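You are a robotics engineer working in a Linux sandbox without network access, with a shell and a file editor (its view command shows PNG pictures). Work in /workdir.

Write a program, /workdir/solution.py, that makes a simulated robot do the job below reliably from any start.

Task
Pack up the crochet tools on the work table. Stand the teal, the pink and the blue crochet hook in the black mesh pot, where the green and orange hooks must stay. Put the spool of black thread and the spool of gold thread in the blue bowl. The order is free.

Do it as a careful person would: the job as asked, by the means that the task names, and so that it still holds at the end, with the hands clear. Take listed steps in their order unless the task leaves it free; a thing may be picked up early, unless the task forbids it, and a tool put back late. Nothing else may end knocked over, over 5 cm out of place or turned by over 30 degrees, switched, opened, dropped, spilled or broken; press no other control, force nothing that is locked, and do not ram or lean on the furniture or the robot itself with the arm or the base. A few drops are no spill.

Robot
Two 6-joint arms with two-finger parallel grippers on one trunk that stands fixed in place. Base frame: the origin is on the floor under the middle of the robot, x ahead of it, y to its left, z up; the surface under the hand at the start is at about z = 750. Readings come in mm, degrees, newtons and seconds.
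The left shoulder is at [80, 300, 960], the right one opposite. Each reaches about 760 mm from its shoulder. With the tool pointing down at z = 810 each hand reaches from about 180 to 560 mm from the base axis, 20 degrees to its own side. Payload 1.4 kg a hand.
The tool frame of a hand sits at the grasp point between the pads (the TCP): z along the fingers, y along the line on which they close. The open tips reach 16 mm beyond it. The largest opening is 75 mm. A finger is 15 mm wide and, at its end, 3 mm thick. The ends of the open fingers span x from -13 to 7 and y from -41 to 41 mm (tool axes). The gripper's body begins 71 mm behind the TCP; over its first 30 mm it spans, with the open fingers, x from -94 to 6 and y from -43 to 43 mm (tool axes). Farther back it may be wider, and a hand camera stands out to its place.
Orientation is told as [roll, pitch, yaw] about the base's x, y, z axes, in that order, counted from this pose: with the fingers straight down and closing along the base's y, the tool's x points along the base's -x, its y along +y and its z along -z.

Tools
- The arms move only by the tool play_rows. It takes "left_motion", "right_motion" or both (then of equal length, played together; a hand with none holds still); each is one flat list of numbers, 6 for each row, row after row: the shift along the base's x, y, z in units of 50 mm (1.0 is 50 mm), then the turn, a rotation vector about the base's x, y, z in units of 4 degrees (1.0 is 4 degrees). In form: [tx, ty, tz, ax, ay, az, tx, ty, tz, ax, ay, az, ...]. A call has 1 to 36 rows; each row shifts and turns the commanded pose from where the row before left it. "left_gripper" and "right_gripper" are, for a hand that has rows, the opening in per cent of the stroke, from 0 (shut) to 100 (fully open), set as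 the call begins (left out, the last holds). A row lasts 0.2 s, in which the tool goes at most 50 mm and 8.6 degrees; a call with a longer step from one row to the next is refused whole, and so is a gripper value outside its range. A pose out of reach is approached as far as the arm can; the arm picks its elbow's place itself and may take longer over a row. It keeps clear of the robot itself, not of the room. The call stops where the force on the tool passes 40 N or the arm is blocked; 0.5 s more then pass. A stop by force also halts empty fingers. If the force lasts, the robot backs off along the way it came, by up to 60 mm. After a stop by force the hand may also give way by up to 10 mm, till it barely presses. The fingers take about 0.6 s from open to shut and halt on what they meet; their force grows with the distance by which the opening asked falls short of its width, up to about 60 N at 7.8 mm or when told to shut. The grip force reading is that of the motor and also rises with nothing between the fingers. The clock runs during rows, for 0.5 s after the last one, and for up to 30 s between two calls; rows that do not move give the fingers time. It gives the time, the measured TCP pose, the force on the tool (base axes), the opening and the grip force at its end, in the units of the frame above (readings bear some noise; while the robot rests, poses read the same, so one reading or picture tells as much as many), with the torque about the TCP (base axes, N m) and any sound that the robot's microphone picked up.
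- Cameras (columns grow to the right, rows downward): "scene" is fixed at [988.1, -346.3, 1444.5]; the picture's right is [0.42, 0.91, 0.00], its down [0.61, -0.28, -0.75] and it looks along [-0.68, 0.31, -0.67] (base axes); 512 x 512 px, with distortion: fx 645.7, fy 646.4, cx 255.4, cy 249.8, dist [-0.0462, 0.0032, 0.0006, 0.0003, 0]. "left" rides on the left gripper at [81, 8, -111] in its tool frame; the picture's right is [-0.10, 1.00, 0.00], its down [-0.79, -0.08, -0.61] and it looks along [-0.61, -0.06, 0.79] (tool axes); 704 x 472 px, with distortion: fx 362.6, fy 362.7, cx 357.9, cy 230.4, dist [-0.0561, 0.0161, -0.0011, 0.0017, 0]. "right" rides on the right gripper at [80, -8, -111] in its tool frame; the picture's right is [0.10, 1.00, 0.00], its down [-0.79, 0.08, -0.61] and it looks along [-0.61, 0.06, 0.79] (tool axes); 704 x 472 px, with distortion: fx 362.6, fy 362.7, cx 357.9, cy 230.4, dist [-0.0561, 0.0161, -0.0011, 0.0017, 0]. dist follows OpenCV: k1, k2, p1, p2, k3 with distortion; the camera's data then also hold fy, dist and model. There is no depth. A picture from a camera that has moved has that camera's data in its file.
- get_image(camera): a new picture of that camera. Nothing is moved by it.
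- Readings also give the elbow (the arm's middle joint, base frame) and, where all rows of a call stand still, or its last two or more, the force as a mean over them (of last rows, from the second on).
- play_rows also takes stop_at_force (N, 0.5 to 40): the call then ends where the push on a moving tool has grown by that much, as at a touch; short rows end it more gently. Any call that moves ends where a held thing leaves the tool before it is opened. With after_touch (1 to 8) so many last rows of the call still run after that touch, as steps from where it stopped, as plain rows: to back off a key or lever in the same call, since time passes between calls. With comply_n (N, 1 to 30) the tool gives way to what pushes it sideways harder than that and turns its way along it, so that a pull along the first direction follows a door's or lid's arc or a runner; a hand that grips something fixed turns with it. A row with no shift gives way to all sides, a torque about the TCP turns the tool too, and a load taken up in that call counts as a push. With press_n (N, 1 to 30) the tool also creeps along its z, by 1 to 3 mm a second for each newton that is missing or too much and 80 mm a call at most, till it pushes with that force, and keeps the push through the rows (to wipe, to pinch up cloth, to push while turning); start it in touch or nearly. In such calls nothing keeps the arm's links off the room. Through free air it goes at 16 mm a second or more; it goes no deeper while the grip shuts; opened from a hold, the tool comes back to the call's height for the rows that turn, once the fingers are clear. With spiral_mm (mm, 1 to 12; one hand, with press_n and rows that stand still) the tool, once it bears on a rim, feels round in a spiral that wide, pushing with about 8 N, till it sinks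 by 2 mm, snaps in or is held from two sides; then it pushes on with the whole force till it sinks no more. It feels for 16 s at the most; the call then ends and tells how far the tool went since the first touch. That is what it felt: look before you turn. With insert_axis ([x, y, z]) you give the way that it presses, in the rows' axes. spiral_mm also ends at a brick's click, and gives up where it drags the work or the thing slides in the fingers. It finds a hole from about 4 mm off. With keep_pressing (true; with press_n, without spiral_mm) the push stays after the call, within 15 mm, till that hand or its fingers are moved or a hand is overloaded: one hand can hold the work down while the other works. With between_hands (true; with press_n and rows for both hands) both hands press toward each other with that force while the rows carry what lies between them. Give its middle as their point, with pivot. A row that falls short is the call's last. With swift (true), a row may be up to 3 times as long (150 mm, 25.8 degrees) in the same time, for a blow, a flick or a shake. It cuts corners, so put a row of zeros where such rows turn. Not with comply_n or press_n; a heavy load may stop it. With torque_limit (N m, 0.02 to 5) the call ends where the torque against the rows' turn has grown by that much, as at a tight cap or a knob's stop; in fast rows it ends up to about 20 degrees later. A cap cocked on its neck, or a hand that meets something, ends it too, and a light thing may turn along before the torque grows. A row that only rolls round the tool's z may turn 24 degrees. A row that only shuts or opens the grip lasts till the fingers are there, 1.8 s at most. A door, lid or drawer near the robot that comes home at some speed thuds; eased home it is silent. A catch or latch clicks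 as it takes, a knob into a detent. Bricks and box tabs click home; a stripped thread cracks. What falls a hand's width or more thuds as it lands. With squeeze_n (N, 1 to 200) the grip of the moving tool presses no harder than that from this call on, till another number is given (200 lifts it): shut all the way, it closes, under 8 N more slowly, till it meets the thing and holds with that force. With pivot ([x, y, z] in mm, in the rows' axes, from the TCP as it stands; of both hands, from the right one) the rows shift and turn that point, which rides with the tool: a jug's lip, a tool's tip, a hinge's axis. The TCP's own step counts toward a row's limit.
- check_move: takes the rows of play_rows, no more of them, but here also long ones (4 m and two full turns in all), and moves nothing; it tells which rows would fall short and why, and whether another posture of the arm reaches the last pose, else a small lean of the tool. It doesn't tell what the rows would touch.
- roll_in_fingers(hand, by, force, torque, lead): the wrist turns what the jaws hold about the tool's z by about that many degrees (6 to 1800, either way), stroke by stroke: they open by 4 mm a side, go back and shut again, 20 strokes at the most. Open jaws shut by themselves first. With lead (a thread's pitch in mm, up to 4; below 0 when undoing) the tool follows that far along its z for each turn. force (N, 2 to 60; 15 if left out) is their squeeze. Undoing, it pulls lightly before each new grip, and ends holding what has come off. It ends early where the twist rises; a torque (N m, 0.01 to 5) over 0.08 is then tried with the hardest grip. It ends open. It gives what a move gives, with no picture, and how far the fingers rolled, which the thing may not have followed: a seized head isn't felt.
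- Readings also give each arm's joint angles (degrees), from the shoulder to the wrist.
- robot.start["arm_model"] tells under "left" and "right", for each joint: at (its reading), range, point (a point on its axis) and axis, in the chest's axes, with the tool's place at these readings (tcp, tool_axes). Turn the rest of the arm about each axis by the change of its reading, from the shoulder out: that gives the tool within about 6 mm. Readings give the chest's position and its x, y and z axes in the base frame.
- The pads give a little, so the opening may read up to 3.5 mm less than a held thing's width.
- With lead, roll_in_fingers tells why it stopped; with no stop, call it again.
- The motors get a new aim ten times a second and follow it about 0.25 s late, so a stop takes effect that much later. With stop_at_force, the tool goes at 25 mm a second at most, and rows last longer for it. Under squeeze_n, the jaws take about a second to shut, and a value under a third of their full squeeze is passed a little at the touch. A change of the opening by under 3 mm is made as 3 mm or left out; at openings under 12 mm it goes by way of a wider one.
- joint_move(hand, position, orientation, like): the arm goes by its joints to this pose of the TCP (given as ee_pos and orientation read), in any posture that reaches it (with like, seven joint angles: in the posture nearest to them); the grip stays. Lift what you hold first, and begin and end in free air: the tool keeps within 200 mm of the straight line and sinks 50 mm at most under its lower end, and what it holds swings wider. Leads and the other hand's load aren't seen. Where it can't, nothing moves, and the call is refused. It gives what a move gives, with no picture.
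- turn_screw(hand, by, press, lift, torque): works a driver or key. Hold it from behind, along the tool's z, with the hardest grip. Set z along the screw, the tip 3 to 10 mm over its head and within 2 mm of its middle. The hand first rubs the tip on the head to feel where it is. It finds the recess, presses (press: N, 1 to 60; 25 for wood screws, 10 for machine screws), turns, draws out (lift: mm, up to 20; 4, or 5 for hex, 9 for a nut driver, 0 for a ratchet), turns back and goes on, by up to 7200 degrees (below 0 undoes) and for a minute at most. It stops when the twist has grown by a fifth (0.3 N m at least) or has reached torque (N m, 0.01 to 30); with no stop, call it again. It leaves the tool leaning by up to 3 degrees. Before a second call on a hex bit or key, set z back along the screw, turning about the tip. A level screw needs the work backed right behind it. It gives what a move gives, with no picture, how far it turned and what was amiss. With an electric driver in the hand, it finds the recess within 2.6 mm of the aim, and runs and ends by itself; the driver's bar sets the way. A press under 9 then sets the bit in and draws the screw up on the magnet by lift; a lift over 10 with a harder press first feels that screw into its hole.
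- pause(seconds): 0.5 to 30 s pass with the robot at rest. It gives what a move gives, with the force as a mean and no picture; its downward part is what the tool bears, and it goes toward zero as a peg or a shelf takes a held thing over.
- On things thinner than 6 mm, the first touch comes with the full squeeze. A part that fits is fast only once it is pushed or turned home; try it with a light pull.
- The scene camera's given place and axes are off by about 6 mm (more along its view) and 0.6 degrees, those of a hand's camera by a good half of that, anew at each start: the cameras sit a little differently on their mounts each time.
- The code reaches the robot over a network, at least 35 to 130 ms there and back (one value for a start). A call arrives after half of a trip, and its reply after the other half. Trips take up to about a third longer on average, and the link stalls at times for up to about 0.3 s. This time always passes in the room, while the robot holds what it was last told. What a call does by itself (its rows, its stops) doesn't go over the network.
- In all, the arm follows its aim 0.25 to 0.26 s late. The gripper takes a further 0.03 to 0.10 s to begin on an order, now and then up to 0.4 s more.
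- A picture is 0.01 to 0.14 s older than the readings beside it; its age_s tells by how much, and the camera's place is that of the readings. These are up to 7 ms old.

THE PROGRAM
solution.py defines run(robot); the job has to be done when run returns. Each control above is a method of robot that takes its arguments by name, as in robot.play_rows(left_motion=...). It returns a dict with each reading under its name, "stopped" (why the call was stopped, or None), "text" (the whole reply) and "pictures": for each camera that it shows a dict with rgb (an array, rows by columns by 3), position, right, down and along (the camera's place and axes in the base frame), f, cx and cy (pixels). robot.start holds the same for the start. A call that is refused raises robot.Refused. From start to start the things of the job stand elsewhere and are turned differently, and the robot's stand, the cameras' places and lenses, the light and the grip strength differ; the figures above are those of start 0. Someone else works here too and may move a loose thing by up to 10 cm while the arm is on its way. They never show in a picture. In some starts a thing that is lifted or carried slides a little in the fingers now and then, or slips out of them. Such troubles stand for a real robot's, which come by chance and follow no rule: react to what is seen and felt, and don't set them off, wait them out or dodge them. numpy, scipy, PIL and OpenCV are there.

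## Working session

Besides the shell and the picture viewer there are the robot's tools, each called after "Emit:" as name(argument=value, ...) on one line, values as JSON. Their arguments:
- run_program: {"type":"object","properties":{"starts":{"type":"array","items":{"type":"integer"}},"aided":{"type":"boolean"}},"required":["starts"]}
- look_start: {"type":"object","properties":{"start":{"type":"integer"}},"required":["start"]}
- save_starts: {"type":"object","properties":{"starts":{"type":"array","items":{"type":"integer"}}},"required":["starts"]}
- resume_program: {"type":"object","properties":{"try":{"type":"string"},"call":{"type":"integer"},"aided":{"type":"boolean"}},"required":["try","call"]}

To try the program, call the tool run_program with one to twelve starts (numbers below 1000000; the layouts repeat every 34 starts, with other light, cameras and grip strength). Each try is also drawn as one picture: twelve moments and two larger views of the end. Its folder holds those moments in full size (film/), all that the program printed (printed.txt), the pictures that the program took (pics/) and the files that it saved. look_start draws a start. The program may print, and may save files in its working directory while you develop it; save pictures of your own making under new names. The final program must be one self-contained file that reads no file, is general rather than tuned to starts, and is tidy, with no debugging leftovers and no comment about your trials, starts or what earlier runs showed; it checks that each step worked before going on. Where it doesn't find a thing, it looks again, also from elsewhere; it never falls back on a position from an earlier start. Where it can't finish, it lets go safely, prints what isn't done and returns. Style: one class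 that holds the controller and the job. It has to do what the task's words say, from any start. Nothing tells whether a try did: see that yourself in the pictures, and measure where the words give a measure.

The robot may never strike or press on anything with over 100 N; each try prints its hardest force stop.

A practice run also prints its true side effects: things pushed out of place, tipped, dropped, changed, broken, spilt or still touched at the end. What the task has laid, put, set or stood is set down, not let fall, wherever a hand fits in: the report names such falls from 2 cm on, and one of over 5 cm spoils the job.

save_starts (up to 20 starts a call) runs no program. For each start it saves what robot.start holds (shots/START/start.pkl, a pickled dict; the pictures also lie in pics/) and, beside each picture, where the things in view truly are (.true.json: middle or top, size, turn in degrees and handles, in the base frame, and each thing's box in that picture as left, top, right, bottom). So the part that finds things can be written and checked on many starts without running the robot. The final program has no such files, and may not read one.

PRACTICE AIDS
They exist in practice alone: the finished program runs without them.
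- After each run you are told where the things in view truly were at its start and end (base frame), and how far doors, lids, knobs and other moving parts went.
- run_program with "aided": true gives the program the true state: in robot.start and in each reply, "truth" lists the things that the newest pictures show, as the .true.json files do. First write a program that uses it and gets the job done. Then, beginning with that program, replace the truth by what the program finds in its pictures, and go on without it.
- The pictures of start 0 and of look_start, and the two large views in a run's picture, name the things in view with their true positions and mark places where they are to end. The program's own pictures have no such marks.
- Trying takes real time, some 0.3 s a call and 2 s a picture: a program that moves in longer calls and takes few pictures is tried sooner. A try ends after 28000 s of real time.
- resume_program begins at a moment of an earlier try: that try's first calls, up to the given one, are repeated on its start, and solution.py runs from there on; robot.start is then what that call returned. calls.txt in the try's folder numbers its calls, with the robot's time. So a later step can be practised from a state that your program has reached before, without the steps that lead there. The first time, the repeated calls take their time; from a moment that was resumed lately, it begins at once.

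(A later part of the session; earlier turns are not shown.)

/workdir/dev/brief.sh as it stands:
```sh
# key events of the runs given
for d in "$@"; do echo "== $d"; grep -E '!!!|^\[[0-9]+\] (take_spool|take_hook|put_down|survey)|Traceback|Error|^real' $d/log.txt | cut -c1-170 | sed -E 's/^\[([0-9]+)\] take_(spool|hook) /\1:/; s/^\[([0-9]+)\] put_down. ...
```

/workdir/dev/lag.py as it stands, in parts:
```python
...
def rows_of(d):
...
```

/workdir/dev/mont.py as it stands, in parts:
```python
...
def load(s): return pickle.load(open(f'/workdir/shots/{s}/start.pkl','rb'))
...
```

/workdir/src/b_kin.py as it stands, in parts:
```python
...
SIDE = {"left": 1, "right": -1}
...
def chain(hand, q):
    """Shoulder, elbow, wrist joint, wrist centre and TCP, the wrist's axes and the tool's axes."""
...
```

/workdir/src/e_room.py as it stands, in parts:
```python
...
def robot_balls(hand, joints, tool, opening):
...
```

Emit:
run_program(starts=[1,2,3,7,16,31])

```text
start 1: the program ran to its end; ended at 627 s after 293 calls; force stops 0; side effects: none; picture: runs/011_start1/film.png
truly, at the start (base frame, mm): crochet hook middle [543.0, 199.0, 752.0], turned 101.0 degrees; hook pot middle [620.0, -170.0, 799.0], turned 0.0 degrees; crochet hook middle [421.0, 90.0, 752.0], turned 110.0 degrees; crochet hook middle [480.0, 145.0, 753.0], turned 90.0 degrees; thread spool middle [718.0, 38.0, 778.0], turned -165.0 degrees; sorting bowl middle [539.0, -21.0, 773.0], turned 173.0 degrees; thread spool middle [710.0, 184.0, 778.0], turned 101.0 degrees; crochet hook middle [611.0, -160.0, 817.0], turned 95.0 degrees; crochet hook middle [627.0, -159.0, 817.0], turned 96.0 degrees; wool needle middle [565.0, 90.0, 751.0], turned 158.0 degrees; fringed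 eye patch middle [696.0, 329.0, 752.0], its own corners [[581.0, 276.0, 752.0], [778.0, 224.0, 752.0], [815.0, 366.0, 752.0], [623.0, 441.0, 752.0]], 100% lying open; yarn end middle [692.0, -162.0, 751.0]; yarn skein middle [653.0, 59.0, 770.0]; banded yarn skein middle [662.0, -45.0, 774.0]; part-used yarn skein middle [736.0, -78.0, 769.0]
truly, at the end (base frame, mm): crochet hook middle [604.0, -149.0, 824.0], turned -108.0 degrees; hook pot middle [620.0, -170.0, 799.0], turned 0.0 degrees; crochet hook middle [617.0, -167.0, 820.0], turned -58.0 degrees; crochet hook middle [596.0, -159.0, 826.0], turned -77.0 degrees; thread spool middle [546.0, -38.0, 782.0], turned -168.0 degrees; sorting bowl middle [539.0, -21.0, 773.0], turned 173.0 degrees; thread spool middle [524.0, -13.0, 782.0], turned 77.0 degrees; crochet hook middle [614.0, -160.0, 817.0], turned 92.0 degrees; crochet hook middle [620.0, -160.0, 816.0], turned 90.0 degrees; wool needle middle [565.0, 90.0, 751.0], turned 158.0 degrees; fringed eye patch middle [696.0, 329.0, 752.0], its own corners [[581.0, 276.0, 752.0], [778.0, 224.0, 752.0], [815.0, 366.0, 752.0], [623.0, 441.0, 752.0]], 100% lying open
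Looking again, because the blue hook is not between the fingers.
Looking again, because the blue hook is not seen standing in the pot.
All is packed.

start 2: the program ran to its end; ended at 236 s after 119 calls; force stops 19, the hardest at 40 N; side effects: none; picture: runs/011_start2/film.png
truly, at the start (base frame, mm): crochet hook middle [520.0, 124.0, 752.0], turned 90.0 degrees; hook pot middle [620.0, -220.0, 799.0], turned 0.0 degrees; crochet hook middle [437.0, 133.0, 752.0], turned 95.0 degrees; crochet hook middle [465.0, 103.0, 753.0], turned 90.0 degrees; thread spool middle [713.0, 93.0, 778.0], turned 52.0 degrees; sorting bowl middle [510.0, -90.0, 773.0], turned 0.0 degrees; thread spool middle [504.0, 15.0, 778.0], turned -6.0 degrees; crochet hook middle [611.0, -210.0, 817.0], turned 95.0 degrees; crochet hook middle [627.0, -209.0, 817.0], turned 96.0 degrees; fringed eye patch middle [696.0, 279.0, 752.0], its own corners [[581.0, 226.0, 752.0], [778.0, 174.0, 752.0], [815.0, 316.0, 752.0], [623.0, 391.0, 752.0]], 100% lying open; yarn end middle [692.0, -212.0, 751.0]; wool needle middle [565.0, 40.0, 751.0], turned 158.0 degrees; banded yarn skein middle [662.0, -95.0, 774.0]; part-used yarn skein middle [736.0, -128.0, 769.0]; yarn skein middle [653.0, 9.0, 770.0]; yarn tangle middle [760.0, -62.0, 762.0]
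truly, at the end (base frame, mm): crochet hook middle [520.0, 124.0, 752.0], turned 90.0 degrees; hook pot middle [620.0, -220.0, 799.0], turned 0.0 degrees; crochet hook middle [437.0, 133.0, 752.0], turned 95.0 degrees; crochet hook middle [465.0, 103.0, 753.0], turned 90.0 degrees; thread spool middle [520.0, -100.0, 782.0], turned 28.0 degrees; sorting bowl middle [510.0, -90.0, 773.0], turned 0.0 degrees; thread spool middle [491.0, -84.0, 782.0], turned 0.0 degrees; crochet hook middle [611.0, -210.0, 817.0], turned 95.0 degrees; crochet hook middle [627.0, -209.0, 817.0], turned 96.0 degrees; fringed eye patch middle [696.0, 279.0, 752.0], its own corners [[581.0, 226.0, 752.0], [778.0, 174.0, 752.0], [815.0, 316.0, 752.0], [623.0, 391.0, 752.0]], 100% lying open; yarn end middle [692.0, -212.0, 751.0]; wool needle middle [565.0, 40.0, 751.0], turned 158.0 degrees
the right arm's move was cut short (stopped in row 5 (right hand): the force on the tool passed its limit at 40 N (the readings are from after the stop); the commanded pose is now the measured one).
Looking again, because the right arm's move was cut short (stopped in row 4 (right hand): the force on the tool passed its limit at 40 N (the readings are from after the stop); the commanded pose is now the measured one).
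Looking again, because the right arm's move was cut short (stopped in row 4 (right hand): the force on the tool passed its limit at 40 N (the readings are from after the stop); the commanded pose is now the measured one).
Looking again, because the right arm's move was cut short (stopped in row 6 (right hand): the force on the tool passed its limit at 40 N (the readings are from after the stop); the commanded pose is now the measured one).
Looking again, because the right arm's move was cut short (stopped in row 5 (right hand): the force on the tool passed its limit at 40 N (the readings are from after the stop); the commanded pose is now the measured one).
Looking again, because the right arm's move was cut short (stopped in row 5 (right hand): the force on the tool passed its limit at 40 N (the readings are from after the stop); the commanded pose is now the measured one).
Looking again, because the right arm's move was cut short (stopped in row 3 (right hand): the force on the tool passed its limit at 40 N (the readings are from after the stop); the commanded pose is now the measured one).
Looking again, because the right arm's move was cut short (stopped in row 6 (right hand): the force on the tool passed its limit at 40 N (the readings are from after the stop); the commanded pose is now the measured one).
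Looking again, because the right arm's move was cut short (stopped in row 5 (right hand): the force on the tool passed its limit at 40 N (the readings are from after the stop); the commanded pose is now the measured one).
Looking again, because the right arm's move was cut short (stopped in row 6 (right hand): the force on the tool passed its limit at 40 N (the readings are from after the stop); the commanded pose is now the measured one).
Looking again, because the right arm's move was cut short (stopped in row 6 (right hand): the force on the tool passed its limit at 40 N (the readings are from after the stop); the commanded pose is now the measured one).
Not done, or not seen in its place: the teal hook, the pink hook, the blue hook.

start 3: the program ran to its end; ended at 1721 s after 790 calls; force stops 0; side effects: none; picture: runs/011_start3/film.png
truly, at the start (base frame, mm): crochet hook middle [470.0, 74.0, 752.0], turned 90.0 degrees; hook pot middle [570.0, -270.0, 799.0], turned 0.0 degrees; crochet hook middle [390.0, 25.0, 752.0], turned 90.0 degrees; crochet hook middle [430.0, 45.0, 753.0], turned 90.0 degrees; thread spool middle [660.0, 10.0, 778.0], turned 61.0 degrees; sorting bowl middle [475.0, -131.0, 773.0], turned -79.0 degrees; thread spool middle [642.0, 65.0, 778.0], turned 82.0 degrees; crochet hook middle [561.0, -260.0, 817.0], turned 95.0 degrees; crochet hook middle [577.0, -259.0, 817.0], turned 96.0 degrees; yarn end middle [642.0, -262.0, 751.0]; banded yarn skein middle [612.0, -145.0, 774.0]; fringed eye patch middle [646.0, 229.0, 752.0], its own corners [[531.0, 176.0, 752.0], [728.0, 124.0, 752.0], [765.0, 266.0, 752.0], [573.0, 341.0, 752.0]], 100% lying open; part-used yarn skein middle [686.0, -178.0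, 769.0]; wool needle middle [515.0, -10.0, 751.0], turned 158.0 degrees; yarn skein middle [603.0, -41.0, 770.0]; yarn tangle middle [710.0, -112.0, 762.0]
truly, at the end (base frame, mm): crochet hook middle [471.0, 70.0, 752.0], turned 89.0 degrees; hook pot middle [570.0, -270.0, 799.0], turned 0.0 degrees; crochet hook middle [387.0, 25.0, 752.0], turned 87.0 degrees; crochet hook middle [430.0, 42.0, 753.0], turned 89.0 degrees; thread spool middle [484.0, -126.0, 782.0], turned 55.0 degrees; sorting bowl middle [475.0, -131.0, 773.0], turned -79.0 degrees; thread spool middle [459.0, -142.0, 782.0], turned 75.0 degrees; crochet hook middle [561.0, -260.0, 817.0], turned 95.0 degrees; crochet hook middle [577.0, -259.0, 817.0], turned 96.0 degrees; yarn end middle [642.0, -262.0, 751.0]; banded yarn skein middle [612.0, -145.0, 774.0]; fringed eye patch middle [646.0, 229.0, 752.0], its own corners [[531.0, 176.0, 752.0], [728.0, 124.0, 752.0], [765.0, 266.0, 752.0], [573.0, 341.0, 752.0]], 100% lying open; wool needle middle [515.0, -10.0, 751.0], turned 158.0 degrees; part-used yarn skein middle [686.0, -178.0, 769.0]
Looking again, because the pot is not where it was.
Looking again, because the pot is not where it was.
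Looking again, because the pot is not where it was.
Looking again, because no hand can take the gold spool.
Looking again, because the pot is not where it was.
Looking again, because the pot is not where it was.
Looking again, because the pot is not where it was.
Looking again, because the pot is not where it was.
Looking again, because the pot is not where it was.
Looking again, because the pot is not where it was.
Looking again, because the pot is not where it was.
Looking again, because the pot is not where it was.
Looking again, because the pot is not where it was.
Looking again, because the pot is not where it was.
Looking again, because the pot is not where it was.
Looking again, because the pot is not where it was.
Looking again, because the pot is not where it was.
Looking again, because the pot is not where it was.
Not done, or not seen in its place: the gold spool, the teal hook, the pink hook, the blue hook.

start 7: the program ran to its end; ended at 1678 s after 748 calls; force stops 0; side effects: none; picture: runs/011_start7/film.png
truly, at the start (base frame, mm): crochet hook middle [570.0, 74.0, 752.0], turned 90.0 degrees; hook pot middle [670.0, -270.0, 799.0], turned 0.0 degrees; crochet hook middle [477.0, -165.0, 752.0], turned -100.0 degrees; crochet hook middle [522.0, 128.0, 753.0], turned 95.0 degrees; thread spool middle [762.0, -30.0, 778.0], turned 138.0 degrees; sorting bowl middle [563.0, -109.0, 773.0], turned -1.0 degrees; thread spool middle [678.0, 24.0, 778.0], turned 88.0 degrees; crochet hook middle [661.0, -260.0, 817.0], turned 95.0 degrees; crochet hook middle [677.0, -259.0, 817.0], turned 96.0 degrees; banded yarn skein middle [712.0, -145.0, 774.0]; yarn end middle [742.0, -262.0, 751.0]; fringed eye patch middle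 [746.0, 229.0, 752.0], its own corners [[631.0, 176.0, 752.0], [828.0, 124.0, 752.0], [865.0, 266.0, 752.0], [673.0, 341.0, 752.0]], 100% lying open; wool needle middle [615.0, -10.0, 751.0], turned 158.0 degrees; yarn skein middle [703.0, -41.0, 770.0]; part-used yarn skein middle [786.0, -178.0, 769.0]
truly, at the end (base frame, mm): crochet hook middle [676.0, -281.0, 815.0], turned -102.0 degrees; hook pot middle [670.0, -270.0, 799.0], turned 0.0 degrees; crochet hook middle [681.0, -253.0, 819.0], turned 118.0 degrees; crochet hook middle [548.0, 68.0, 753.0], turned -135.0 degrees; thread spool middle [797.0, -37.0, 760.0], turned 65.0 degrees; sorting bowl middle [563.0, -109.0, 773.0], turned 0.0 degrees; thread spool middle [576.0, -117.0, 782.0], turned 86.0 degrees; crochet hook middle [661.0, -260.0, 817.0], turned 96.0 degrees; crochet hook middle [670.0, -260.0, 816.0], turned 103.0 degrees
Looking again, because the black spool is not between the fingers.
Looking again, because the black spool is not where it was.
Looking again, because the blue hook is not between the fingers.
Looking again, because no hand can take the black spool.
Looking again, because the pot is not where it was.
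Looking again, because the right arm's move was cut short (out of reach).
Looking again, because the left arm's move was cut short (out of reach).
Looking again, because the right arm's move was cut short (out of reach).
Looking again, because no hand can take the black spool.
Looking again, because the right arm's move was cut short (out of reach).
Looking again, because the left arm's move was cut short (out of reach).
Looking again, because the pot is not where it was.
Looking again, because the right arm's move was cut short (out of reach).
Looking again, because the left arm's move was cut short (out of reach).
Looking again, because no hand can take the black spool.
Looking again, because no hand can take the black spool.
Looking again, because the pot is not where it was.
Looking again, because the pot is not where it was.
Not done, or not seen in its place: the black spool, the blue hook, the green hook.

start 16: the program ran to its end; ended at 1129 s after 576 calls; force stops 0; side effects: none; picture: runs/011_start16/film.png
truly, at the start (base frame, mm): crochet hook middle [470.0, 74.0, 752.0], turned 90.0 degrees; hook pot middle [570.0, -270.0, 799.0], turned 0.0 degrees; crochet hook middle [378.0, 19.0, 752.0], turned 88.0 degrees; crochet hook middle [461.0, 64.0, 753.0], turned 89.0 degrees; thread spool middle [602.0, 38.0, 778.0], turned -169.0 degrees; sorting bowl middle [468.0, -151.0, 773.0], turned -80.0 degrees; thread spool middle [483.0, 177.0, 778.0], turned 3.0 degrees; crochet hook middle [561.0, -260.0, 817.0], turned 95.0 degrees; crochet hook middle [577.0, -259.0, 817.0], turned 96.0 degrees; yarn end middle [642.0, -262.0, 751.0]; banded yarn skein middle [612.0, -145.0, 774.0]; fringed eye patch middle [646.0,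 229.0, 752.0], its own corners [[531.0, 176.0, 752.0], [728.0, 124.0, 752.0], [765.0, 266.0, 752.0], [573.0, 341.0, 752.0]], 100% lying open; part-used yarn skein middle [686.0, -178.0, 769.0]; wool needle middle [515.0, -10.0, 751.0], turned 158.0 degrees; yarn skein middle [603.0, -41.0, 770.0]; yarn tangle middle [710.0, -112.0, 762.0]
truly, at the end (base frame, mm): crochet hook middle [558.0, -259.0, 816.0], turned -92.0 degrees; hook pot middle [570.0, -269.0, 799.0], turned 0.0 degrees; crochet hook middle [550.0, -252.0, 822.0], turned -103.0 degrees; crochet hook middle [582.0, -249.0, 823.0], turned -66.0 degrees; thread spool middle [475.0, -163.0, 782.0], turned -161.0 degrees; sorting bowl middle [468.0, -151.0, 773.0], turned -80.0 degrees; thread spool middle [450.0, -142.0, 782.0], turned -15.0 degrees; crochet hook middle [564.0, -259.0, 817.0], turned 92.0 degrees; crochet hook middle [574.0, -258.0, 816.0], turned 99.0 degrees; yarn end middle [642.0, -262.0, 751.0]; banded yarn skein middle [612.0, -145.0, 774.0]; fringed eye patch middle [646.0, 229.0, 752.0], its own corners [[531.0, 176.0, 752.0], [728.0, 124.0, 752.0], [765.0, 266.0, 752.0], [573.0, 341.0, 752.0]], 100% lying open; wool needle middle [515.0, -10.0, 751.0], turned 158.0 degrees; part-used yarn skein middle [686.0, -178.0, 769.0]
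Looking again, because the bowl is not where it was.
Looking again, because the bowl is not where it was.
Looking again, because the pink hook is not between the fingers.
Looking again, because no hand can take the gold spool.
Looking again, because no hand can take the gold spool.
Looking again, because no hand can take the gold spool.
Looking again, because the pink hook is not where it was.
Looking again, because the pink hook is not where it was.
Looking again, because no hand can take the gold spool.
Looking again, because no hand can take the gold spool.
Looking again, because no hand can take the gold spool.
Looking again, because the teal hook is not where it was.
Not done, or not seen in its place: the gold spool.

start 31: the program ran to its end; ended at 1204 s after 692 calls; force stops 0; side effects: hook pot tipped; hook pot was pushed out of place; picture: runs/011_start31/film.png
truly, at the start (base frame, mm): crochet hook middle [570.0, 174.0, 752.0], turned 90.0 degrees; hook pot middle [670.0, -170.0, 799.0], turned 0.0 degrees; crochet hook middle [466.0, 164.0, 752.0], turned 88.0 degrees; crochet hook middle [548.0, 57.0, 753.0], turned -10.0 degrees; thread spool middle [773.0, 25.0, 778.0], turned -84.0 degrees; sorting bowl middle [560.0, -40.0, 773.0], turned 0.0 degrees; thread spool middle [769.0, 127.0, 778.0], turned 114.0 degrees; crochet hook middle [661.0, -160.0, 817.0], turned 95.0 degrees; crochet hook middle [677.0, -159.0, 817.0], turned 96.0 degrees; wool needle middle [615.0, 90.0, 751.0], turned 158.0 degrees; fringed eye patch middle [746.0, 329.0, 752.0], its own corners [[631.0, 276.0, 752.0], [828.0, 224.0, 752.0], [865.0, 366.0, 752.0], [673.0, 441.0, 752.0]], 100% lying open; yarn end middle [742.0, -162.0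, 751.0]; yarn skein middle [703.0, 59.0, 770.0]; banded yarn skein middle [712.0, -45.0, 774.0]
truly, at the end (base frame, mm): crochet hook middle [632.0, -243.0, 757.0], turned 89.0 degrees; hook pot middle [627.0, -203.0, 789.0], turned -11.0 degrees; crochet hook middle [627.0, -241.0, 755.0], turned 90.0 degrees; crochet hook middle [550.0, 57.0, 753.0], turned -11.0 degrees; thread spool middle [561.0, -41.0, 764.0], turned 155.0 degrees; sorting bowl middle [560.0, -40.0, 773.0], turned 0.0 degrees; thread spool middle [541.0, -32.0, 782.0], turned 95.0 degrees; crochet hook middle [611.0, -235.0, 756.0], turned -95.0 degrees; crochet hook middle [619.0, -237.0, 756.0], turned -93.0 degrees; wool needle middle [615.0, 90.0, 751.0], turned 158.0 degrees
Looking again, because the pot is not where it was.
Looking again, because the right arm's move was cut short (out of reach).
Looking again, because the left arm's move was cut short (out of reach).
Looking again, because the bowl or the pot is not in sight.
Looking again, because the bowl or the pot is not in sight.
Looking again, because the bowl or the pot is not in sight.
Looking again, because the bowl or the pot is not in sight.
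Looking again, because the bowl or the pot is not in sight.
Looking again, because the bowl or the pot is not in sight.
Looking again, because the bowl or the pot is not in sight.
Looking again, because the bowl or the pot is not in sight.
Looking again, because the bowl or the pot is not in sight.
Looking again, because the bowl or the pot is not in sight.
Looking again, because the bowl or the pot is not in sight.
Looking again, because the bowl or the pot is not in sight.
Looking again, because the bowl or the pot is not in sight.
Looking again, because the bowl or the pot is not in sight.
Looking again, because the bowl or the pot is not in sight.
Not done, or not seen in its place: the blue hook.
```

```bash
cd /workdir && sh dev/brief.sh runs/011_*
```

```text
== runs/011_start1
0:SURVEY 31:black 57:gold 83:teal 93:LAY 103:teal 136:pink 174:blue !!! [185] check_grip: the blue hook is not between the fingers 191:SURVEY 219:blue !!! [252] stand_hook: the blue hook is not seen standing in the pot 256:SURVEY real 543.873348236084 cpu 62.444474177 
== runs/011_start16
0:SURVEY 31:black !!! [45] check_vessel: the bowl is not where it was 50:SURVEY !!! [89] check_vessel: the bowl is not where it was 92:SURVEY 119:gold 142:teal 179:pink 182:pink !!! [189] check_grip: the pink hook is not between the fingers 195:SURVEY 223:gold !!! [223] take_spool: no hand can take the gold spool 225:SURVEY 252:blue 288:gold !!! [288] take_spool: no hand can take the gold spool 290:SURVEY 317:gold !!! [317] take_spool: no hand can take the gold spool 319:SURVEY 346:pink !!! [348] approach: the pink hook is not where it was 352:SURVEY 379:pink !!! [381] approach: the pink hook is not where it was 385:SURVEY 412:gold !!! [412] take_spool: no hand can take the gold spool 414:SURVEY 441:gold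 !!! [441] take_spool: no hand can take the gold spool 443:SURVEY 470:pink 503:gold !!! [503] take_spool: no hand can take the gold spool 505:SURVEY 532:teal !!! [536] approach: the teal hook is not where it was 539:SURVEY real 1056.9688398838043 cpu 173.129012925 
== runs/011_start2
0:SURVEY 31:black 56:gold 80:teal !!! [83] play: the right arm's move was cut short (stopped in row 3 (right hand): the force on the tool passed its limit at 40 N (the readings are from after the stop); t !!! [85] play: the right arm's move was cut short (stopped in row 7 (right hand): the force on the tool passed its limit at 40 N (the readings are from after the stop); t !!! [87] play: the right arm's move was cut short (stopped in row 5 (right hand): the force on the tool passed its limit at 40 N (the readings are from after the stop); t !!! [90] play: the right arm's move was cut short (stopped in row 2 (right hand): the force on the tool passed its limit at 40 N (the readings are from after the stop); t !!! [92] play: the right arm's move was cut short (stopped in row 6 (right hand): the force on the tool passed its limit at 40 N (the readings are from after the stop); t !!! [94] play: the right arm's move was cut short (stopped in row 5 (right hand): the force on the tool passed its limit at 40 N (the readings are from after the stop); t !!! [96] play: the right arm's move was cut short (stopped in row 6 (right hand): the force on the tool passed its limit at 40 N (the readings are from after the stop); t !!! [98] play: the right arm's move was cut short (stopped in row 5 (right hand): the force on the tool passed its limit at 40 N (the readings are from after the stop); t !!! [100] play: the right arm's move was cut short (stopped in row 4 (right hand): the force on the tool passed its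 limit at 40 N (the readings are from after the stop);  !!! [102] play: the right arm's move was cut short (stopped in row 4 (right hand): the force on the tool passed its limit at 40 N (the readings are from after the stop);  !!! [104] play: the right arm's move was cut short (stopped in row 6 (right hand): the force on the tool passed its limit at 40 N (the readings are from after the stop);  !!! [106] play: the right arm's move was cut short (stopped in row 5 (right hand): the force on the tool passed its limit at 40 N (the readings are from after the stop);  !!! [108] play: the right arm's move was cut short (stopped in row 5 (right hand): the force on the tool passed its limit at 40 N (the readings are from after the stop);  !!! [110] play: the right arm's move was cut short (stopped in row 3 (right hand): the force on the tool passed its limit at 40 N (the readings are from after the stop);  !!! [112] play: the right arm's move was cut short (stopped in row 6 (right hand): the force on the tool passed its limit at 40 N (the readings are from after the stop);  !!! [114] play: the right arm's move was cut short (stopped in row 5 (right hand): the force on the tool passed its limit at 40 N (the readings are from after the stop);  !!! [116] play: the right arm's move was cut short (stopped in row 6 (right hand): the force on the tool passed its limit at 40 N (the readings are from after the stop);  !!! [118] play: the right arm's move was cut short (stopped in row 6 (right hand): the force on the tool passed its limit at 40 N (the readings are from after the stop);  real 211.50738716125488 cpu 33.535601152000005 
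== runs/011_start3
0:SURVEY 31:black 53:gold 74:teal !!! [87] check_vessel: the pot is not where it was 92:SURVEY !!! [122] check_vessel: the pot is not where it was 127:SURVEY !!! [157] check_vessel: the pot is not where it was 162:SURVEY 189:LAY 197:gold !!! [197] take_spool: no hand can take the gold spool 199:SURVEY 227:teal !!! [239] check_vessel: the pot is not where it was 244:SURVEY !!! [274] check_vessel: the pot is not where it was 279:SURVEY !!! [309] check_vessel: the pot is not where it was 314:SURVEY 341:LAY 349:pink !!! [368] check_vessel: the pot is not where it was 373:SURVEY !!! [404] check_vessel: the pot is not where it was 409:SURVEY !!! [443] check_vessel: the pot is not where it was 449:SURVEY 476:LAY 483:pink !!! [499] check_vessel: the pot is not where it was 504:SURVEY !!! [534] check_vessel: the pot is not where it was 539:SURVEY !!! [569] check_vessel: the pot is not where it was 574:SURVEY 601:LAY 608:blue !!! [620] check_vessel: the pot is not where it was 625:SURVEY !!! [655] check_vessel: the pot is not where it was 660:SURVEY !!! [690] check_vessel: the pot is not where it was 695:SURVEY 722:LAY 729:blue !!! [743] check_vessel: the pot is not where it was 748:SURVEY !!! [778] check_vessel: the pot is not where it was 783:LAY real 1880.3648669719696 cpu 194.444771302 
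== runs/011_start31
0:SURVEY 31:black 59:gold 85:teal 95:LAY 105:teal 134:pink 137:pink !!! [154] check_vessel: the pot is not where it was 159:SURVEY 209:blue !!! [225] play: the right arm's move was cut short (out of reach) !!! [227] play: the left arm's move was cut short (out of reach) 233:SURVEY !!! [260] take_stock: the bowl or the pot is not in sight 263:SURVEY !!! [290] take_stock: the bowl or the pot is not in sight 293:SURVEY !!! [320] take_stock: the bowl or the pot is not in sight 323:SURVEY !!! [350] take_stock: the bowl or the pot is not in sight 353:SURVEY !!! [380] take_stock: the bowl or the pot is not in sight 383:SURVEY !!! [410] take_stock: the bowl or the pot is not in sight 413:SURVEY !!! [440] take_stock: the bowl or the pot is not in sight 443:SURVEY !!! [470] take_stock: the bowl or the pot is not in sight 473:SURVEY !!! [500] take_stock: the bowl or the pot is not in sight 503:SURVEY !!! [530] take_stock: the bowl or the pot is not in sight 533:SURVEY !!! [560] take_stock: the bowl or the pot is not in sight 563:SURVEY !!! [590] take_stock: the bowl or the pot is not in sight 593:SURVEY !!! [620] take_stock: the bowl or the pot is not in sight 623:SURVEY !!! [650] take_stock: the bowl or the pot is not in sight 653:SURVEY !!! [680] take_stock: the bowl or the pot is not in sight 683:LAY real 1238.868536233902 cpu 71.399404753 
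== runs/011_start7
0:SURVEY 31:black !!! [39] check_grip: the black spool is not between the fingers 45:SURVEY 73:black !!! [76] approach: the black spool is not where it was 80:SURVEY 108:gold 134:teal 146:LAY 156:teal 188:pink 224:blue !!! [232] check_grip: the blue hook is not between the fingers 238:SURVEY 266:blue 281:LAY 288:black !!! [288] take_spool: no hand can take the black spool 290:SURVEY 318:blue !!! [334] check_vessel: the pot is not where it was 339:SURVEY !!! [376] play: the right arm's move was cut short (out of reach) !!! [378] play: the left arm's move was cut short (out of reach) 384:SURVEY !!! [416] play: the right arm's move was cut short (out of reach) 422:SURVEY 449:LAY 457:black !!! [457] take_spool: no hand can take the black spool 459:SURVEY 487:blue !!! [504] play: the right arm's move was cut short (out of reach) !!! [506] play: the left arm's move was cut short (out of reach) 512:SURVEY !!! [543] check_vessel: the pot is not where it was 548:SURVEY !!! [582] play: the right arm's move was cut short (out of reach) !!! [584] play: the left arm's move was cut short (out of reach) 590:SURVEY 617:LAY 626:black !!! [626] take_spool: no hand can take the black spool 628:SURVEY 656:black !!! [656] take_spool: no hand can take the black spool 658:SURVEY 685:blue !!! [699] check_vessel: the pot is not where it was 704:SURVEY !!! [735] check_vessel: the pot is not where it was 740:LAY real 1684.656985282898 cpu 315.676251113 
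```

```bash
cd /workdir && grep -n -A22 '^\[80\] take_hook' runs/011_start2/log.txt | grep -v find_ | cut -c1-220; ls runs/011_start2/film
```

```text
109:[80] take_hook teal
110- insertion_styles teal -> .
111- plan_hook_pick right teal -> <right p[511.1,61.9,767.4] hd90 pit30 yt0 c8.4 opening=19.00 style=[-1.,30.,2.8]>
112- plan_relay teal -> <left p[514.8,127.8,767.3] hd-90 pit15 yt0 c6.9 opening=28.00 style=[-1.,15.,0.3]>
113- [80] approach teal <right p[511.1,61.9,767.4] hd90 pit30 yt0 c8.4 opening=19.00 style=[-1.,30.,2.8]>
114-  [81] travel right -> at[511.9,61.8,832.8] err[0.9,-0.1,-4.5] rot0.1 w74.9 g0 F[-6.7,-4.2,-1.1]
115-!!! [83] play: the right arm's move was cut short (stopped in row 3 (right hand): the force on the tool passed its limit at 40 N (the readings are from after the stop); the commanded pose is now the measured one)
116-[83] recover 
117-!!! [85] play: the right arm's move was cut short (stopped in row 7 (right hand): the force on the tool passed its limit at 40 N (the readings are from after the stop); the commanded pose is now the measured one)
118-[85] recover 
119-!!! [87] play: the right arm's move was cut short (stopped in row 5 (right hand): the force on the tool passed its limit at 40 N (the readings are from after the stop); the commanded pose is now the measured one)
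120-[87] recover 
121- [89] glide right [460.1,29.5,854.7] -> at[450.4,25.1,774.8] err[32.2,25.,18.9] rot10.9 w74.5 g0 F[-10.,-6.5,6.]
122-!!! [90] play: the right arm's move was cut short (stopped in row 2 (right hand): the force on the tool passed its limit at 40 N (the readings are from after the stop); the commanded pose is now the measured one)
123-[90] recover 
124-!!! [92] play: the right arm's move was cut short (stopped in row 6 (right hand): the force on the tool passed its limit at 40 N (the readings are from after the stop); the commanded pose is now the measured one)
125-[92] recover 
126-!!! [94] play: the right arm's move was cut short (stopped in row 5 (right hand): the force on the tool passed its limit at 40 N (the readings are from after the stop); the commanded pose is now the measured one)
127-[94] recover 
128-!!! [96] play: the right arm's move was cut short (stopped in row 6 (right hand): the force on the tool passed its limit at 40 N (the readings are from after the stop); the commanded pose is now the measured one)
129-[96] recover 
130-!!! [98] play: the right arm's move was cut short (stopped in row 5 (right hand): the force on the tool passed its limit at 40 N (the readings are from after the stop); the commanded pose is now the measured one)
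131-[98] recover 
00_0s.png
01_17s.png
02_30s.png
03_49s.png
04_84s.png
05_99s.png
06_115s.png
07_125s.png
08_149s.png
09_181s.png
10_204s.png
11_236s.png
```

View /workdir/runs/011_start2/film.png

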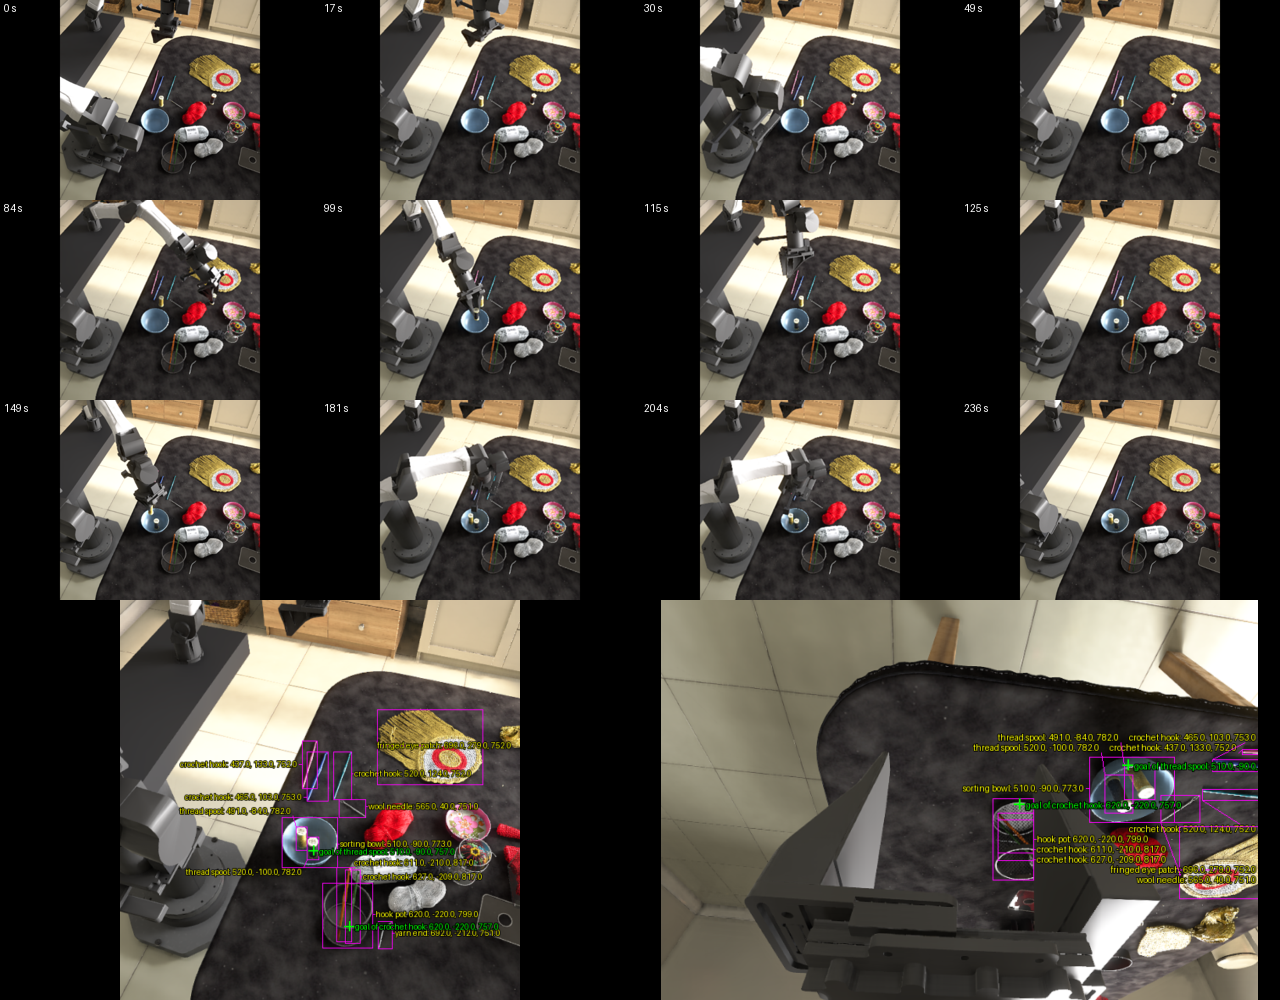

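```bash
cd /workdir/dev && python - <<'EOF'
from lag import *
np.set_printoptions(precision=1)
R=rows_of('/workdir/runs/011_start2')
for c in R:
    if 80<=c.i<=92: print(c.i+1,len(c.Q)-1,'cmd',c.Q[-1],'q',c.q,c.r[c.hand+'_ee_pos'],c.r[c.hand+'_wrist_force'],c.r[c.hand+'_torque'],(c.r['stopped'] or '')[:20])
# force magnitude against elbow angle, all runs
D=[]
for d in glob.glob('/workdir/runs/011_*'):
    for c in rows_of(d): D.append((c.q[2],np.linalg.norm(c.r[c.hand+'_wrist_force']),c.q[4]))
D=np.array(D)
for a,b in zip([13,18,21,24,27,30,35,40,50,70],[18,21,24,27,30,35,40,50,70,180]):
    k=(D[:,0]>=a)&(D[:,0]<b)
    if k.any(): print(a,b,k.sum(),np.percentile(D[k,1],[50,90,100]))
for d in ('31','7'):
    start,calls=pickle.load(open(f'/workdir/runs/011_start{d}/rec.pkl','rb'))
    for i,(n,kw,r) in enumerate(calls):
        for k,v in r.items():
            if 'reach' in k: print(d,i+1,k[:10],v[:150],r[k.split()[0]+'_joint angles'])
EOF
```

```text
81 18 cmd [ 35.8  71.9  23.9  61.7  64.9 -51.3] q [ 35.6  70.9  26.3  60.2  65.1 -51.1] [514.1, 73.0, 843.2] [-6.7, -4.2, -1.1] [0.01, -0.09, -0.05] 
82 3 cmd [ 35.9  72.3  22.2  63.1  64.9 -51.4] q [ 35.7  71.3  24.9  62.4  65.1 -51.1] [509.6, 70.9, 844.8] [-19.3, -13.0, -3.1] [0.05, -0.07, -0.03] 
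83 3 cmd [ 35.9  72.4  21.6  62.7  65.  -51.3] q [ 35.6  73.5  26.3  64.5  65.  -51.1] [494.7, 59.8, 815.0] [3.0, 2.1, -1.8] [-0.05, 0.11, 0.02] stopped in row 3 (ri
85 13 cmd [ 36.1  82.8   9.7  87.2  64.7 -51.5] q [ 35.7  76.1  26.9  72.1  64.8 -51.3] [459.8, 36.9, 785.9] [8.2, 4.7, -2.6] [-0.02, 0.02, 0.02] stopped in row 7 (ri
87 10 cmd [ 36.2  89.4   5.   98.3  64.4 -51.7] q [ 35.8  77.7  22.8  74.   64.6 -51.5] [462.5, 40.0, 790.0] [-26.9, -18.1, 1.4] [0.06, -0.52, -0.02] stopped in row 5 (ri
89 10 cmd [ 36.5  93.4  11.  102.7  64.1 -52. ] q [ 35.9  77.8  25.1  74.   64.3 -50.7] [452.9, 35.7, 779.8] [-10.0, -6.5, 6.0] [0.83, -1.67, -0.07] 
90 20 cmd [-24.8   6.6 100.5  79.4  78.1 -19.9] q [ 35.6  77.1  26.6  73.5  64.2 -49.9] [452.5, 32.7, 779.2] [9.5, 4.7, 0.2] [-0.07, 0.04, -0.09] stopped in row 2 (ri
92 10 cmd [-26.7   8.  105.3  78.4  88.3 -19.7] q [ 35.6  76.5  28.   72.5  64.2 -50.1] [452.7, 32.9, 778.6] [5.9, 3.4, -2.6] [-0.04, 0.02, 0.01] stopped in row 6 (ri
13 18 1 [6.7 6.7 6.7]
18 21 3 [5.7 8.7 9.4]
21 24 9 [ 7.2 14.  32.5]
24 27 26 [ 7.7 26.6 33.3]
27 30 20 [ 7.3 17.  39. ]
30 35 51 [ 6.2  9.  14.4]
35 40 54 [ 5.4  8.9 14.5]
40 50 201 [ 5.4  8.8 16.1]
50 70 457 [ 4.4  7.4 15. ]
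70 180 1196 [ 3.6  5.5 11.1]
31 225 right hand row 4 (row 4: the arm would meet the other arm; short by 6.0 mm and 0.0 degrees) [24.6, 59.7, 0.0, 37.5, 65.4, 134.2, -93.5]
31 227 left hand  row 2 (row 2: the arm would meet the other arm; short by 18.0 mm and 3.0 degrees) [53.2, 33.8, 0.0, 94.1, -5.7, 113.0, 33.2]
7 376 right hand row 4 (row 4: the arm would meet the other arm; short by 8.0 mm and 0.0 degrees) [17.9, 51.2, 0.0, 55.8, 50.1, 140.5, -105.7]
7 378 left hand  row 3 (row 3: the arm would meet the other arm; short by 9.0 mm and 2.0 degrees) [56.6, 39.7, 0.0, 82.5, 1.9, 107.8, 40.1]
7 416 right hand row 4 (row 4: the arm would meet the other arm; short by 8.0 mm and 0.0 degrees) [17.9, 51.2, 0.0, 56.0, 50.0, 139.9, -105.4]
7 504 right hand row 4 (row 4: the arm would meet the other arm; short by 4.0 mm and 0.0 degrees) [18.1, 51.8, 0.0, 56.9, 48.5, 140.5, -105.2]
7 506 left hand  row 1 (row 1: the arm would meet the other arm; short by 9.0 mm and 2.0 degrees) [54.9, 47.8, 0.0, 73.2, -3.1, 110.2, 45.4]
7 582 right hand row 4 (row 4: the arm would meet the other arm; short by 7.0 mm and 0.0 degrees) [17.9, 51.7, 0.0, 55.4, 50.3, 140.6, -105.4]
7 584 left hand  row 4 (row 4: the arm would meet the other arm; short by 35.0 mm and 6.0 degrees) [56.5, 39.0, 0.0, 83.6, 2.3, 107.2, 39.2]
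```

```bash
cd /workdir && grep -n -A32 '^\[209\] take_hook' runs/011_start31/log.txt | grep -v find_hook | cut -c1-200
```

```text
297:[209] take_hook blue
298- insertion_styles blue -> .
299- plan_hook_pick right blue -> <right p[489.7,69.9,767.4] hd-9 pit30 yt0 c9.2 opening=28.00 style=[-1.,30.,8.2]>
300- plan_relay blue -> <right p[489.7,69.9,767.4] hd-9 pit30 yt0 c7.2 opening=28.00 style=[-1.,30.,1.]>
301- [209] approach blue <right p[489.7,69.9,767.4] hd-9 pit30 yt0 c9.2 opening=28.00 style=[-1.,30.,8.2]>
302-  [210] travel right -> at[488.6,71.7,837.8] err[-1.1,1.9,0.5] rot0.4 w74.8 g0 F[-0.5,-1.3,0.7]
303-  [211] photo #52 right
305-  plan_hook_pick right blue {(np.float64(-1.0), np.float64(30.0)):0} -> <right p[489.8,71.3,767.4] hd-10 pit30 yt0 c1.1 opening=28.00 style=[-1.,30.,0.]>
306- approach blue <right p[489.7,69.9,767.4] hd-9 pit30 yt0 c9.2 opening=28.00 style=[-1.,30.,8.2]> -> <right p[489.8,71.3,767.4] hd-10 pit30 yt0 c1.1 opening=28.00 style=[-1.,30.,0.]>
307- [211] grasp blue <right p[489.8,71.3,767.4] hd-10 pit30 yt0 c1.1 opening=28.00 style=[-1.,30.,0.]> None
308-  [212] set_opening right 28.00 -> at[487.6,70.4,834.5] err[-2.1,0.5,-2.8] rot0.3 w27.9 g0 F[-3.5,-5.5,-1.5]
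309-  [213] glide right [489.8,71.3,779.4] -> at[487.8,70.9,779.1] err[-1.9,-0.3,-0.2] rot0.4 w27.9 g0 F[-2.5,-2.6,1.3]
310-  [214] glide right [489.8,71.3,765.4] -> at[489.5,73.5,768.6] err[-0.2,2.2,3.3] rot0.3 w27.9 g0 F[-1.4,-1.9,2.4]
311-  [215] glide right [489.8,71.3,762.4] -> at[489.6,73.4,768.6] err[-0.1,2.1,6.3] rot0.4 w27.9 g1 F[4.,4.3,3.]
312-  [216] glide right [489.8,71.3,759.4] -> at[489.5,73.4,768.4] err[-0.2,2.1,9.1] rot0.4 w27.9 g0 F[2.5,3.9,5.1]
313-  [217] glide right [489.8,71.3,756.4] -> at[489.7,73.2,768.2] err[-0.,1.9,11.9] rot0.4 w27.9 g0 F[2.9,4.6,5.]
314-  [218] set_opening right 0 7 -> at[491.2,73.6,768.1] err[1.4,2.3,11.8] rot1.2 w4.4 g25 F[-0.3,0.8,5.5]
315-  [219] glide right [489.8,71.3,837.4] -> at[488.8,72.3,834.8] err[-1.,1.,-2.6] rot0.4 w4.4 g25 F[-1.7,-1.,-1.6]
316-[219] stand_hook 
317- plan_insertion blue [18.1,0.,6.2,-111.,0.,80.7] -> <right p[633.7,-176.,887.8] hd-48 pit47 yt-15 c7.2 up=[-0.1,-0.3,0.9] gap=3.35>
318- [220] travel right -> at[617.9,-221.5,1013.5] err[-0.6,1.,-0.1] rot0.4 w4.4 g26 F[-10.3,-5.7,-3.6]
319- plan_view left [628.7,-222.1,980.,631.4,-213.8,957.8,634.,-205.5,935.6] -> <left p[461.1,-138.3,918.] hd-23 pit61 yt-15 c5.7 >
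320- [221] travel left -> at[460.1,-137.3,918.2] err[-1.,0.9,0.3] rot0.2 w75.0 g0 F[-3.1,4.7,0.1]
321- [222] photo #53 left
322- find_pot  -> <centre=[677.2,-165.9,848.] score=0.23>
324- measure_grip  -> [2.7,-0.,-0.8]
325- [223] glide right [621.6,-211.6,986.1] -> at[620.,-211.3,982.9] err[-1.5,0.4,-3.2] rot0.5 w4.4 g26 F[-5.8,-4.7,-0.2]
326- [224] settle right 2.00 2 -> at[621.8,-211.9,986.1] err[0.3,-0.2,-0.] rot0.5 w4.4 g25 F[2.8,1.8,0.1]
327-!!! [225] play: the right arm's move was cut short (out of reach)
328-[225] recover 
329-!!! [227] play: the left arm's move was cut short (out of reach)
```

```bash
cd /workdir && sed -n 329,336p runs/011_start31/log.txt | cut -c1-200; cd dev; python - <<'EOF'
from lag import *
np.set_printoptions(precision=1)
start,calls=pickle.load(open('/workdir/runs/011_start31/rec.pkl','rb'))
for i in range(219,234):
    n,kw,r=calls[i]
    if 'left_ee_pos' in r: print(i+1,n,[k for k in kw if 'mot' in k or k=='hand'],r['left_ee_pos'],r['right_ee_pos'],r['right_orientation'],r['right_gripper_width'],r['right_wrist_force'],r['stopped'])
# model gap between the arms at the refusals
def gap(r):
    B=[]
    for h in SIDE:
        j,_,t=chain(h,np.delete(r[h+'_joint angles'],2)); B.append(robot_balls(h,j,t,r[h+'_gripper_width']))
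    D=np.linalg.norm(B[0][0][:,None]-B[1][0],axis=-1)-B[0][1][:,None]-B[1][1]
    a,b=np.unravel_index(D.argmin(),D.shape); return round(D.min()),a,B[0][1][a],b,B[1][1][b],len(D)
for d in ('31','7'):
    start,calls=pickle.load(open(f'/workdir/runs/011_start{d}/rec.pkl','rb'))
    for i,(n,kw,r) in enumerate(calls):
        if any('reach' in k for k in r): print(d,i+1,gap(r))
G=[]
for d in glob.glob('/workdir/runs/011_*'):
    start,calls=pickle.load(open(d+'/rec.pkl','rb'))
    G+=[gap(r) for n,kw,r in calls if 'left_ee_pos' in r and not any('reach' in k for k in r)]
print(sorted(set(G))[:25])
EOF
```

```text
!!! [227] play: the left arm's move was cut short (out of reach)
[227] recover 
 [229] travel left -> at[325.9,337.9,987.6] err[-4.,-2.1,2.6] rot0.5 w75.0 g0 F[-2.9,-2.3,-1.8]
 [231] glide right [624.,-203.2,1011.2] -> at[606.1,-209.8,923.3] err[-1.1,1.,-12.2] rot1.2 w4.4 g25 F[3.7,2.5,0.4]
 [232] travel right -> at[329.7,-338.5,978.9] err[-0.2,1.5,-6.1] rot1.1 w4.4 g25 F[3.7,-0.6,1.]
[233] survey 
[260] take_stock 
 find_bowl  -> <centre=[562.5,-39.5,796.] score=0.45>
220 play_rows ['right_motion'] [328.3, 339.1, 984.6] [615.1, -223.5, 1014.7] [-20.8, 43.2, 103.0] 4.4 [-10.3, -5.7, -3.6] None
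221 play_rows ['left_motion'] [451.2, -142.5, 925.8] [615.2, -223.7, 1014.8] [-20.8, 43.2, 102.9] 4.4 [-6.6, -3.3, -2.3] None
223 play_rows ['right_motion'] [451.2, -142.7, 925.9] [617.2, -213.3, 984.2] [-20.0, 43.4, 103.5] 4.4 [-5.8, -4.7, -0.2] None
224 play_rows ['right_motion'] [451.2, -142.8, 925.9] [619.0, -213.9, 987.4] [-21.0, 43.1, 102.4] 4.4 [2.8, 1.8, 0.1] None
225 play_rows ['right_motion'] [451.1, -142.9, 925.9] [620.9, -205.6, 967.8] [-20.7, 43.0, 102.7] 4.4 [-2.8, -1.1, 1.2] None
226 play_rows ['right_motion'] [451.1, -143.0, 926.0] [620.9, -205.6, 967.7] [-20.7, 43.0, 102.8] 4.4 [-2.5, -2.8, -0.8] None
227 play_rows ['left_motion'] [439.8, -136.7, 919.0] [620.9, -205.5, 967.7] [-20.6, 43.0, 102.8] 4.4 [-2.7, -1.6, 0.6] None
228 play_rows ['right_motion'] [439.7, -136.6, 918.7] [620.9, -205.5, 967.6] [-20.6, 43.0, 102.8] 4.4 [-2.8, -1.8, 0.4] None
229 play_rows ['left_motion'] [326.1, 336.3, 987.3] [620.9, -205.3, 967.3] [-20.6, 43.0, 102.8] 4.4 [-3.1, -1.6, 0.3] None
230 joint_move ['hand'] [328.5, 337.2, 986.4] [621.2, -205.2, 967.2] [-20.6, 43.0, 102.8] 4.4 [-2.7, -1.8, 0.5] None
231 play_rows ['right_motion'] [329.0, 337.6, 986.3] [602.7, -212.2, 923.9] [-0.6, 45.2, 116.8] 4.4 [3.7, 2.5, 0.4] None
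232 play_rows ['right_motion'] [329.1, 337.6, 986.3] [326.2, -340.9, 978.8] [0.1, -3.6, 1.0] 4.4 [3.7, -0.6, 1.0] None
233 joint_move ['hand'] [329.1, 337.7, 986.3] [325.1, -342.3, 980.4] [0.1, -3.7, 0.9] 4.4 [-0.4, 0.9, -2.1] None
31 225 (14, np.int64(62), np.float64(20.0), np.int64(81), np.float64(42.0), 85)
31 227 (18, np.int64(62), np.float64(20.0), np.int64(81), np.float64(42.0), 85)
7 376 (18, np.int64(84), np.float64(50.0), np.int64(81), np.float64(42.0), 85)
7 378 (26, np.int64(62), np.float64(20.0), np.int64(81), np.float64(42.0), 85)
7 416 (19, np.int64(84), np.float64(50.0), np.int64(81), np.float64(42.0), 85)
7 504 (19, np.int64(62), np.float64(20.0), np.int64(82), np.float64(42.0), 85)
7 506 (18, np.int64(62), np.float64(20.0), np.int64(82), np.float64(42.0), 85)
7 582 (19, np.int64(84), np.float64(50.0), np.int64(81), np.float64(42.0), 85)
7 584 (26, np.int64(62), np.float64(20.0), np.int64(81), np.float64(42.0), 85)
[(14, np.int64(62), np.float64(20.0), np.int64(81), np.float64(42.0), 85), (17, np.int64(84), np.float64(50.0), np.int64(81), np.float64(42.0), 85), (18, np.int64(62), np.float64(20.0), np.int64(81), np.float64(42.0), 85), (18, np.int64(62), np.float64(20.0), np.int64(82), np.float64(42.0), 85), (19, np.int64(62), np.float64(20.0), np.int64(82), np.float64(42.0), 85), (19, np.int64(84), np.float64(50.0), np.int64(81), np.float64(42.0), 85), (26, np.int64(84), np.float64(50.0), np.int64(81), np.float64(42.0), 85), (27, np.int64(62), np.float64(20.0), np.int64(81), np.float64(42.0), 85), (27, np.int64(84), np.float64(50.0), np.int64(81), np.float64(42.0), 85), (28, np.int64(84), np.float64(50.0), np.int64(81), np.float64(42.0), 85), (29, np.int64(62), np.float64(20.0), np.int64(81), np.float64(42.0), 85), (30, np.int64(62), np.float64(20.0), np.int64(81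), np.float64(42.0), 85), (33, np.int64(84), np.float64(50.0), np.int64(81), np.float64(42.0), 85), (34, np.int64(84), np.float64(50.0), np.int64(81), np.float64(42.0), 85), (42, np.int64(84), np.float64(50.0), np.int64(81), np.float64(42.0), 85), (43, np.int64(63), np.float64(20.0), np.int64(84), np.float64(50.0), 85), (43, np.int64(84), np.float64(50.0), np.int64(81), np.float64(42.0), 85), (44, np.int64(7), np.float64(3.2), np.int64(73), np.float64(16.0), 85), (44, np.int64(57), np.float64(12.0), np.int64(73), np.float64(16.0), 85), (44, np.int64(84), np.float64(50.0), np.int64(81), np.float64(42.0), 85), (45, np.int64(7), np.float64(3.2), np.int64(73), np.float64(16.0), 85), (45, np.int64(57), np.float64(12.0), np.int64(73), np.float64(16.0), 85), (46, np.int64(34), np.float64(2.2), np.int64(63), np.float64(20.0), 85), (46, np.int64(84), np.float64(50.0), np.int64(81), np.float64(42.0), 85), (48, np.int64(84), np.float64(50.0), np.int64(80), np.float64(42.0), 85)]
```

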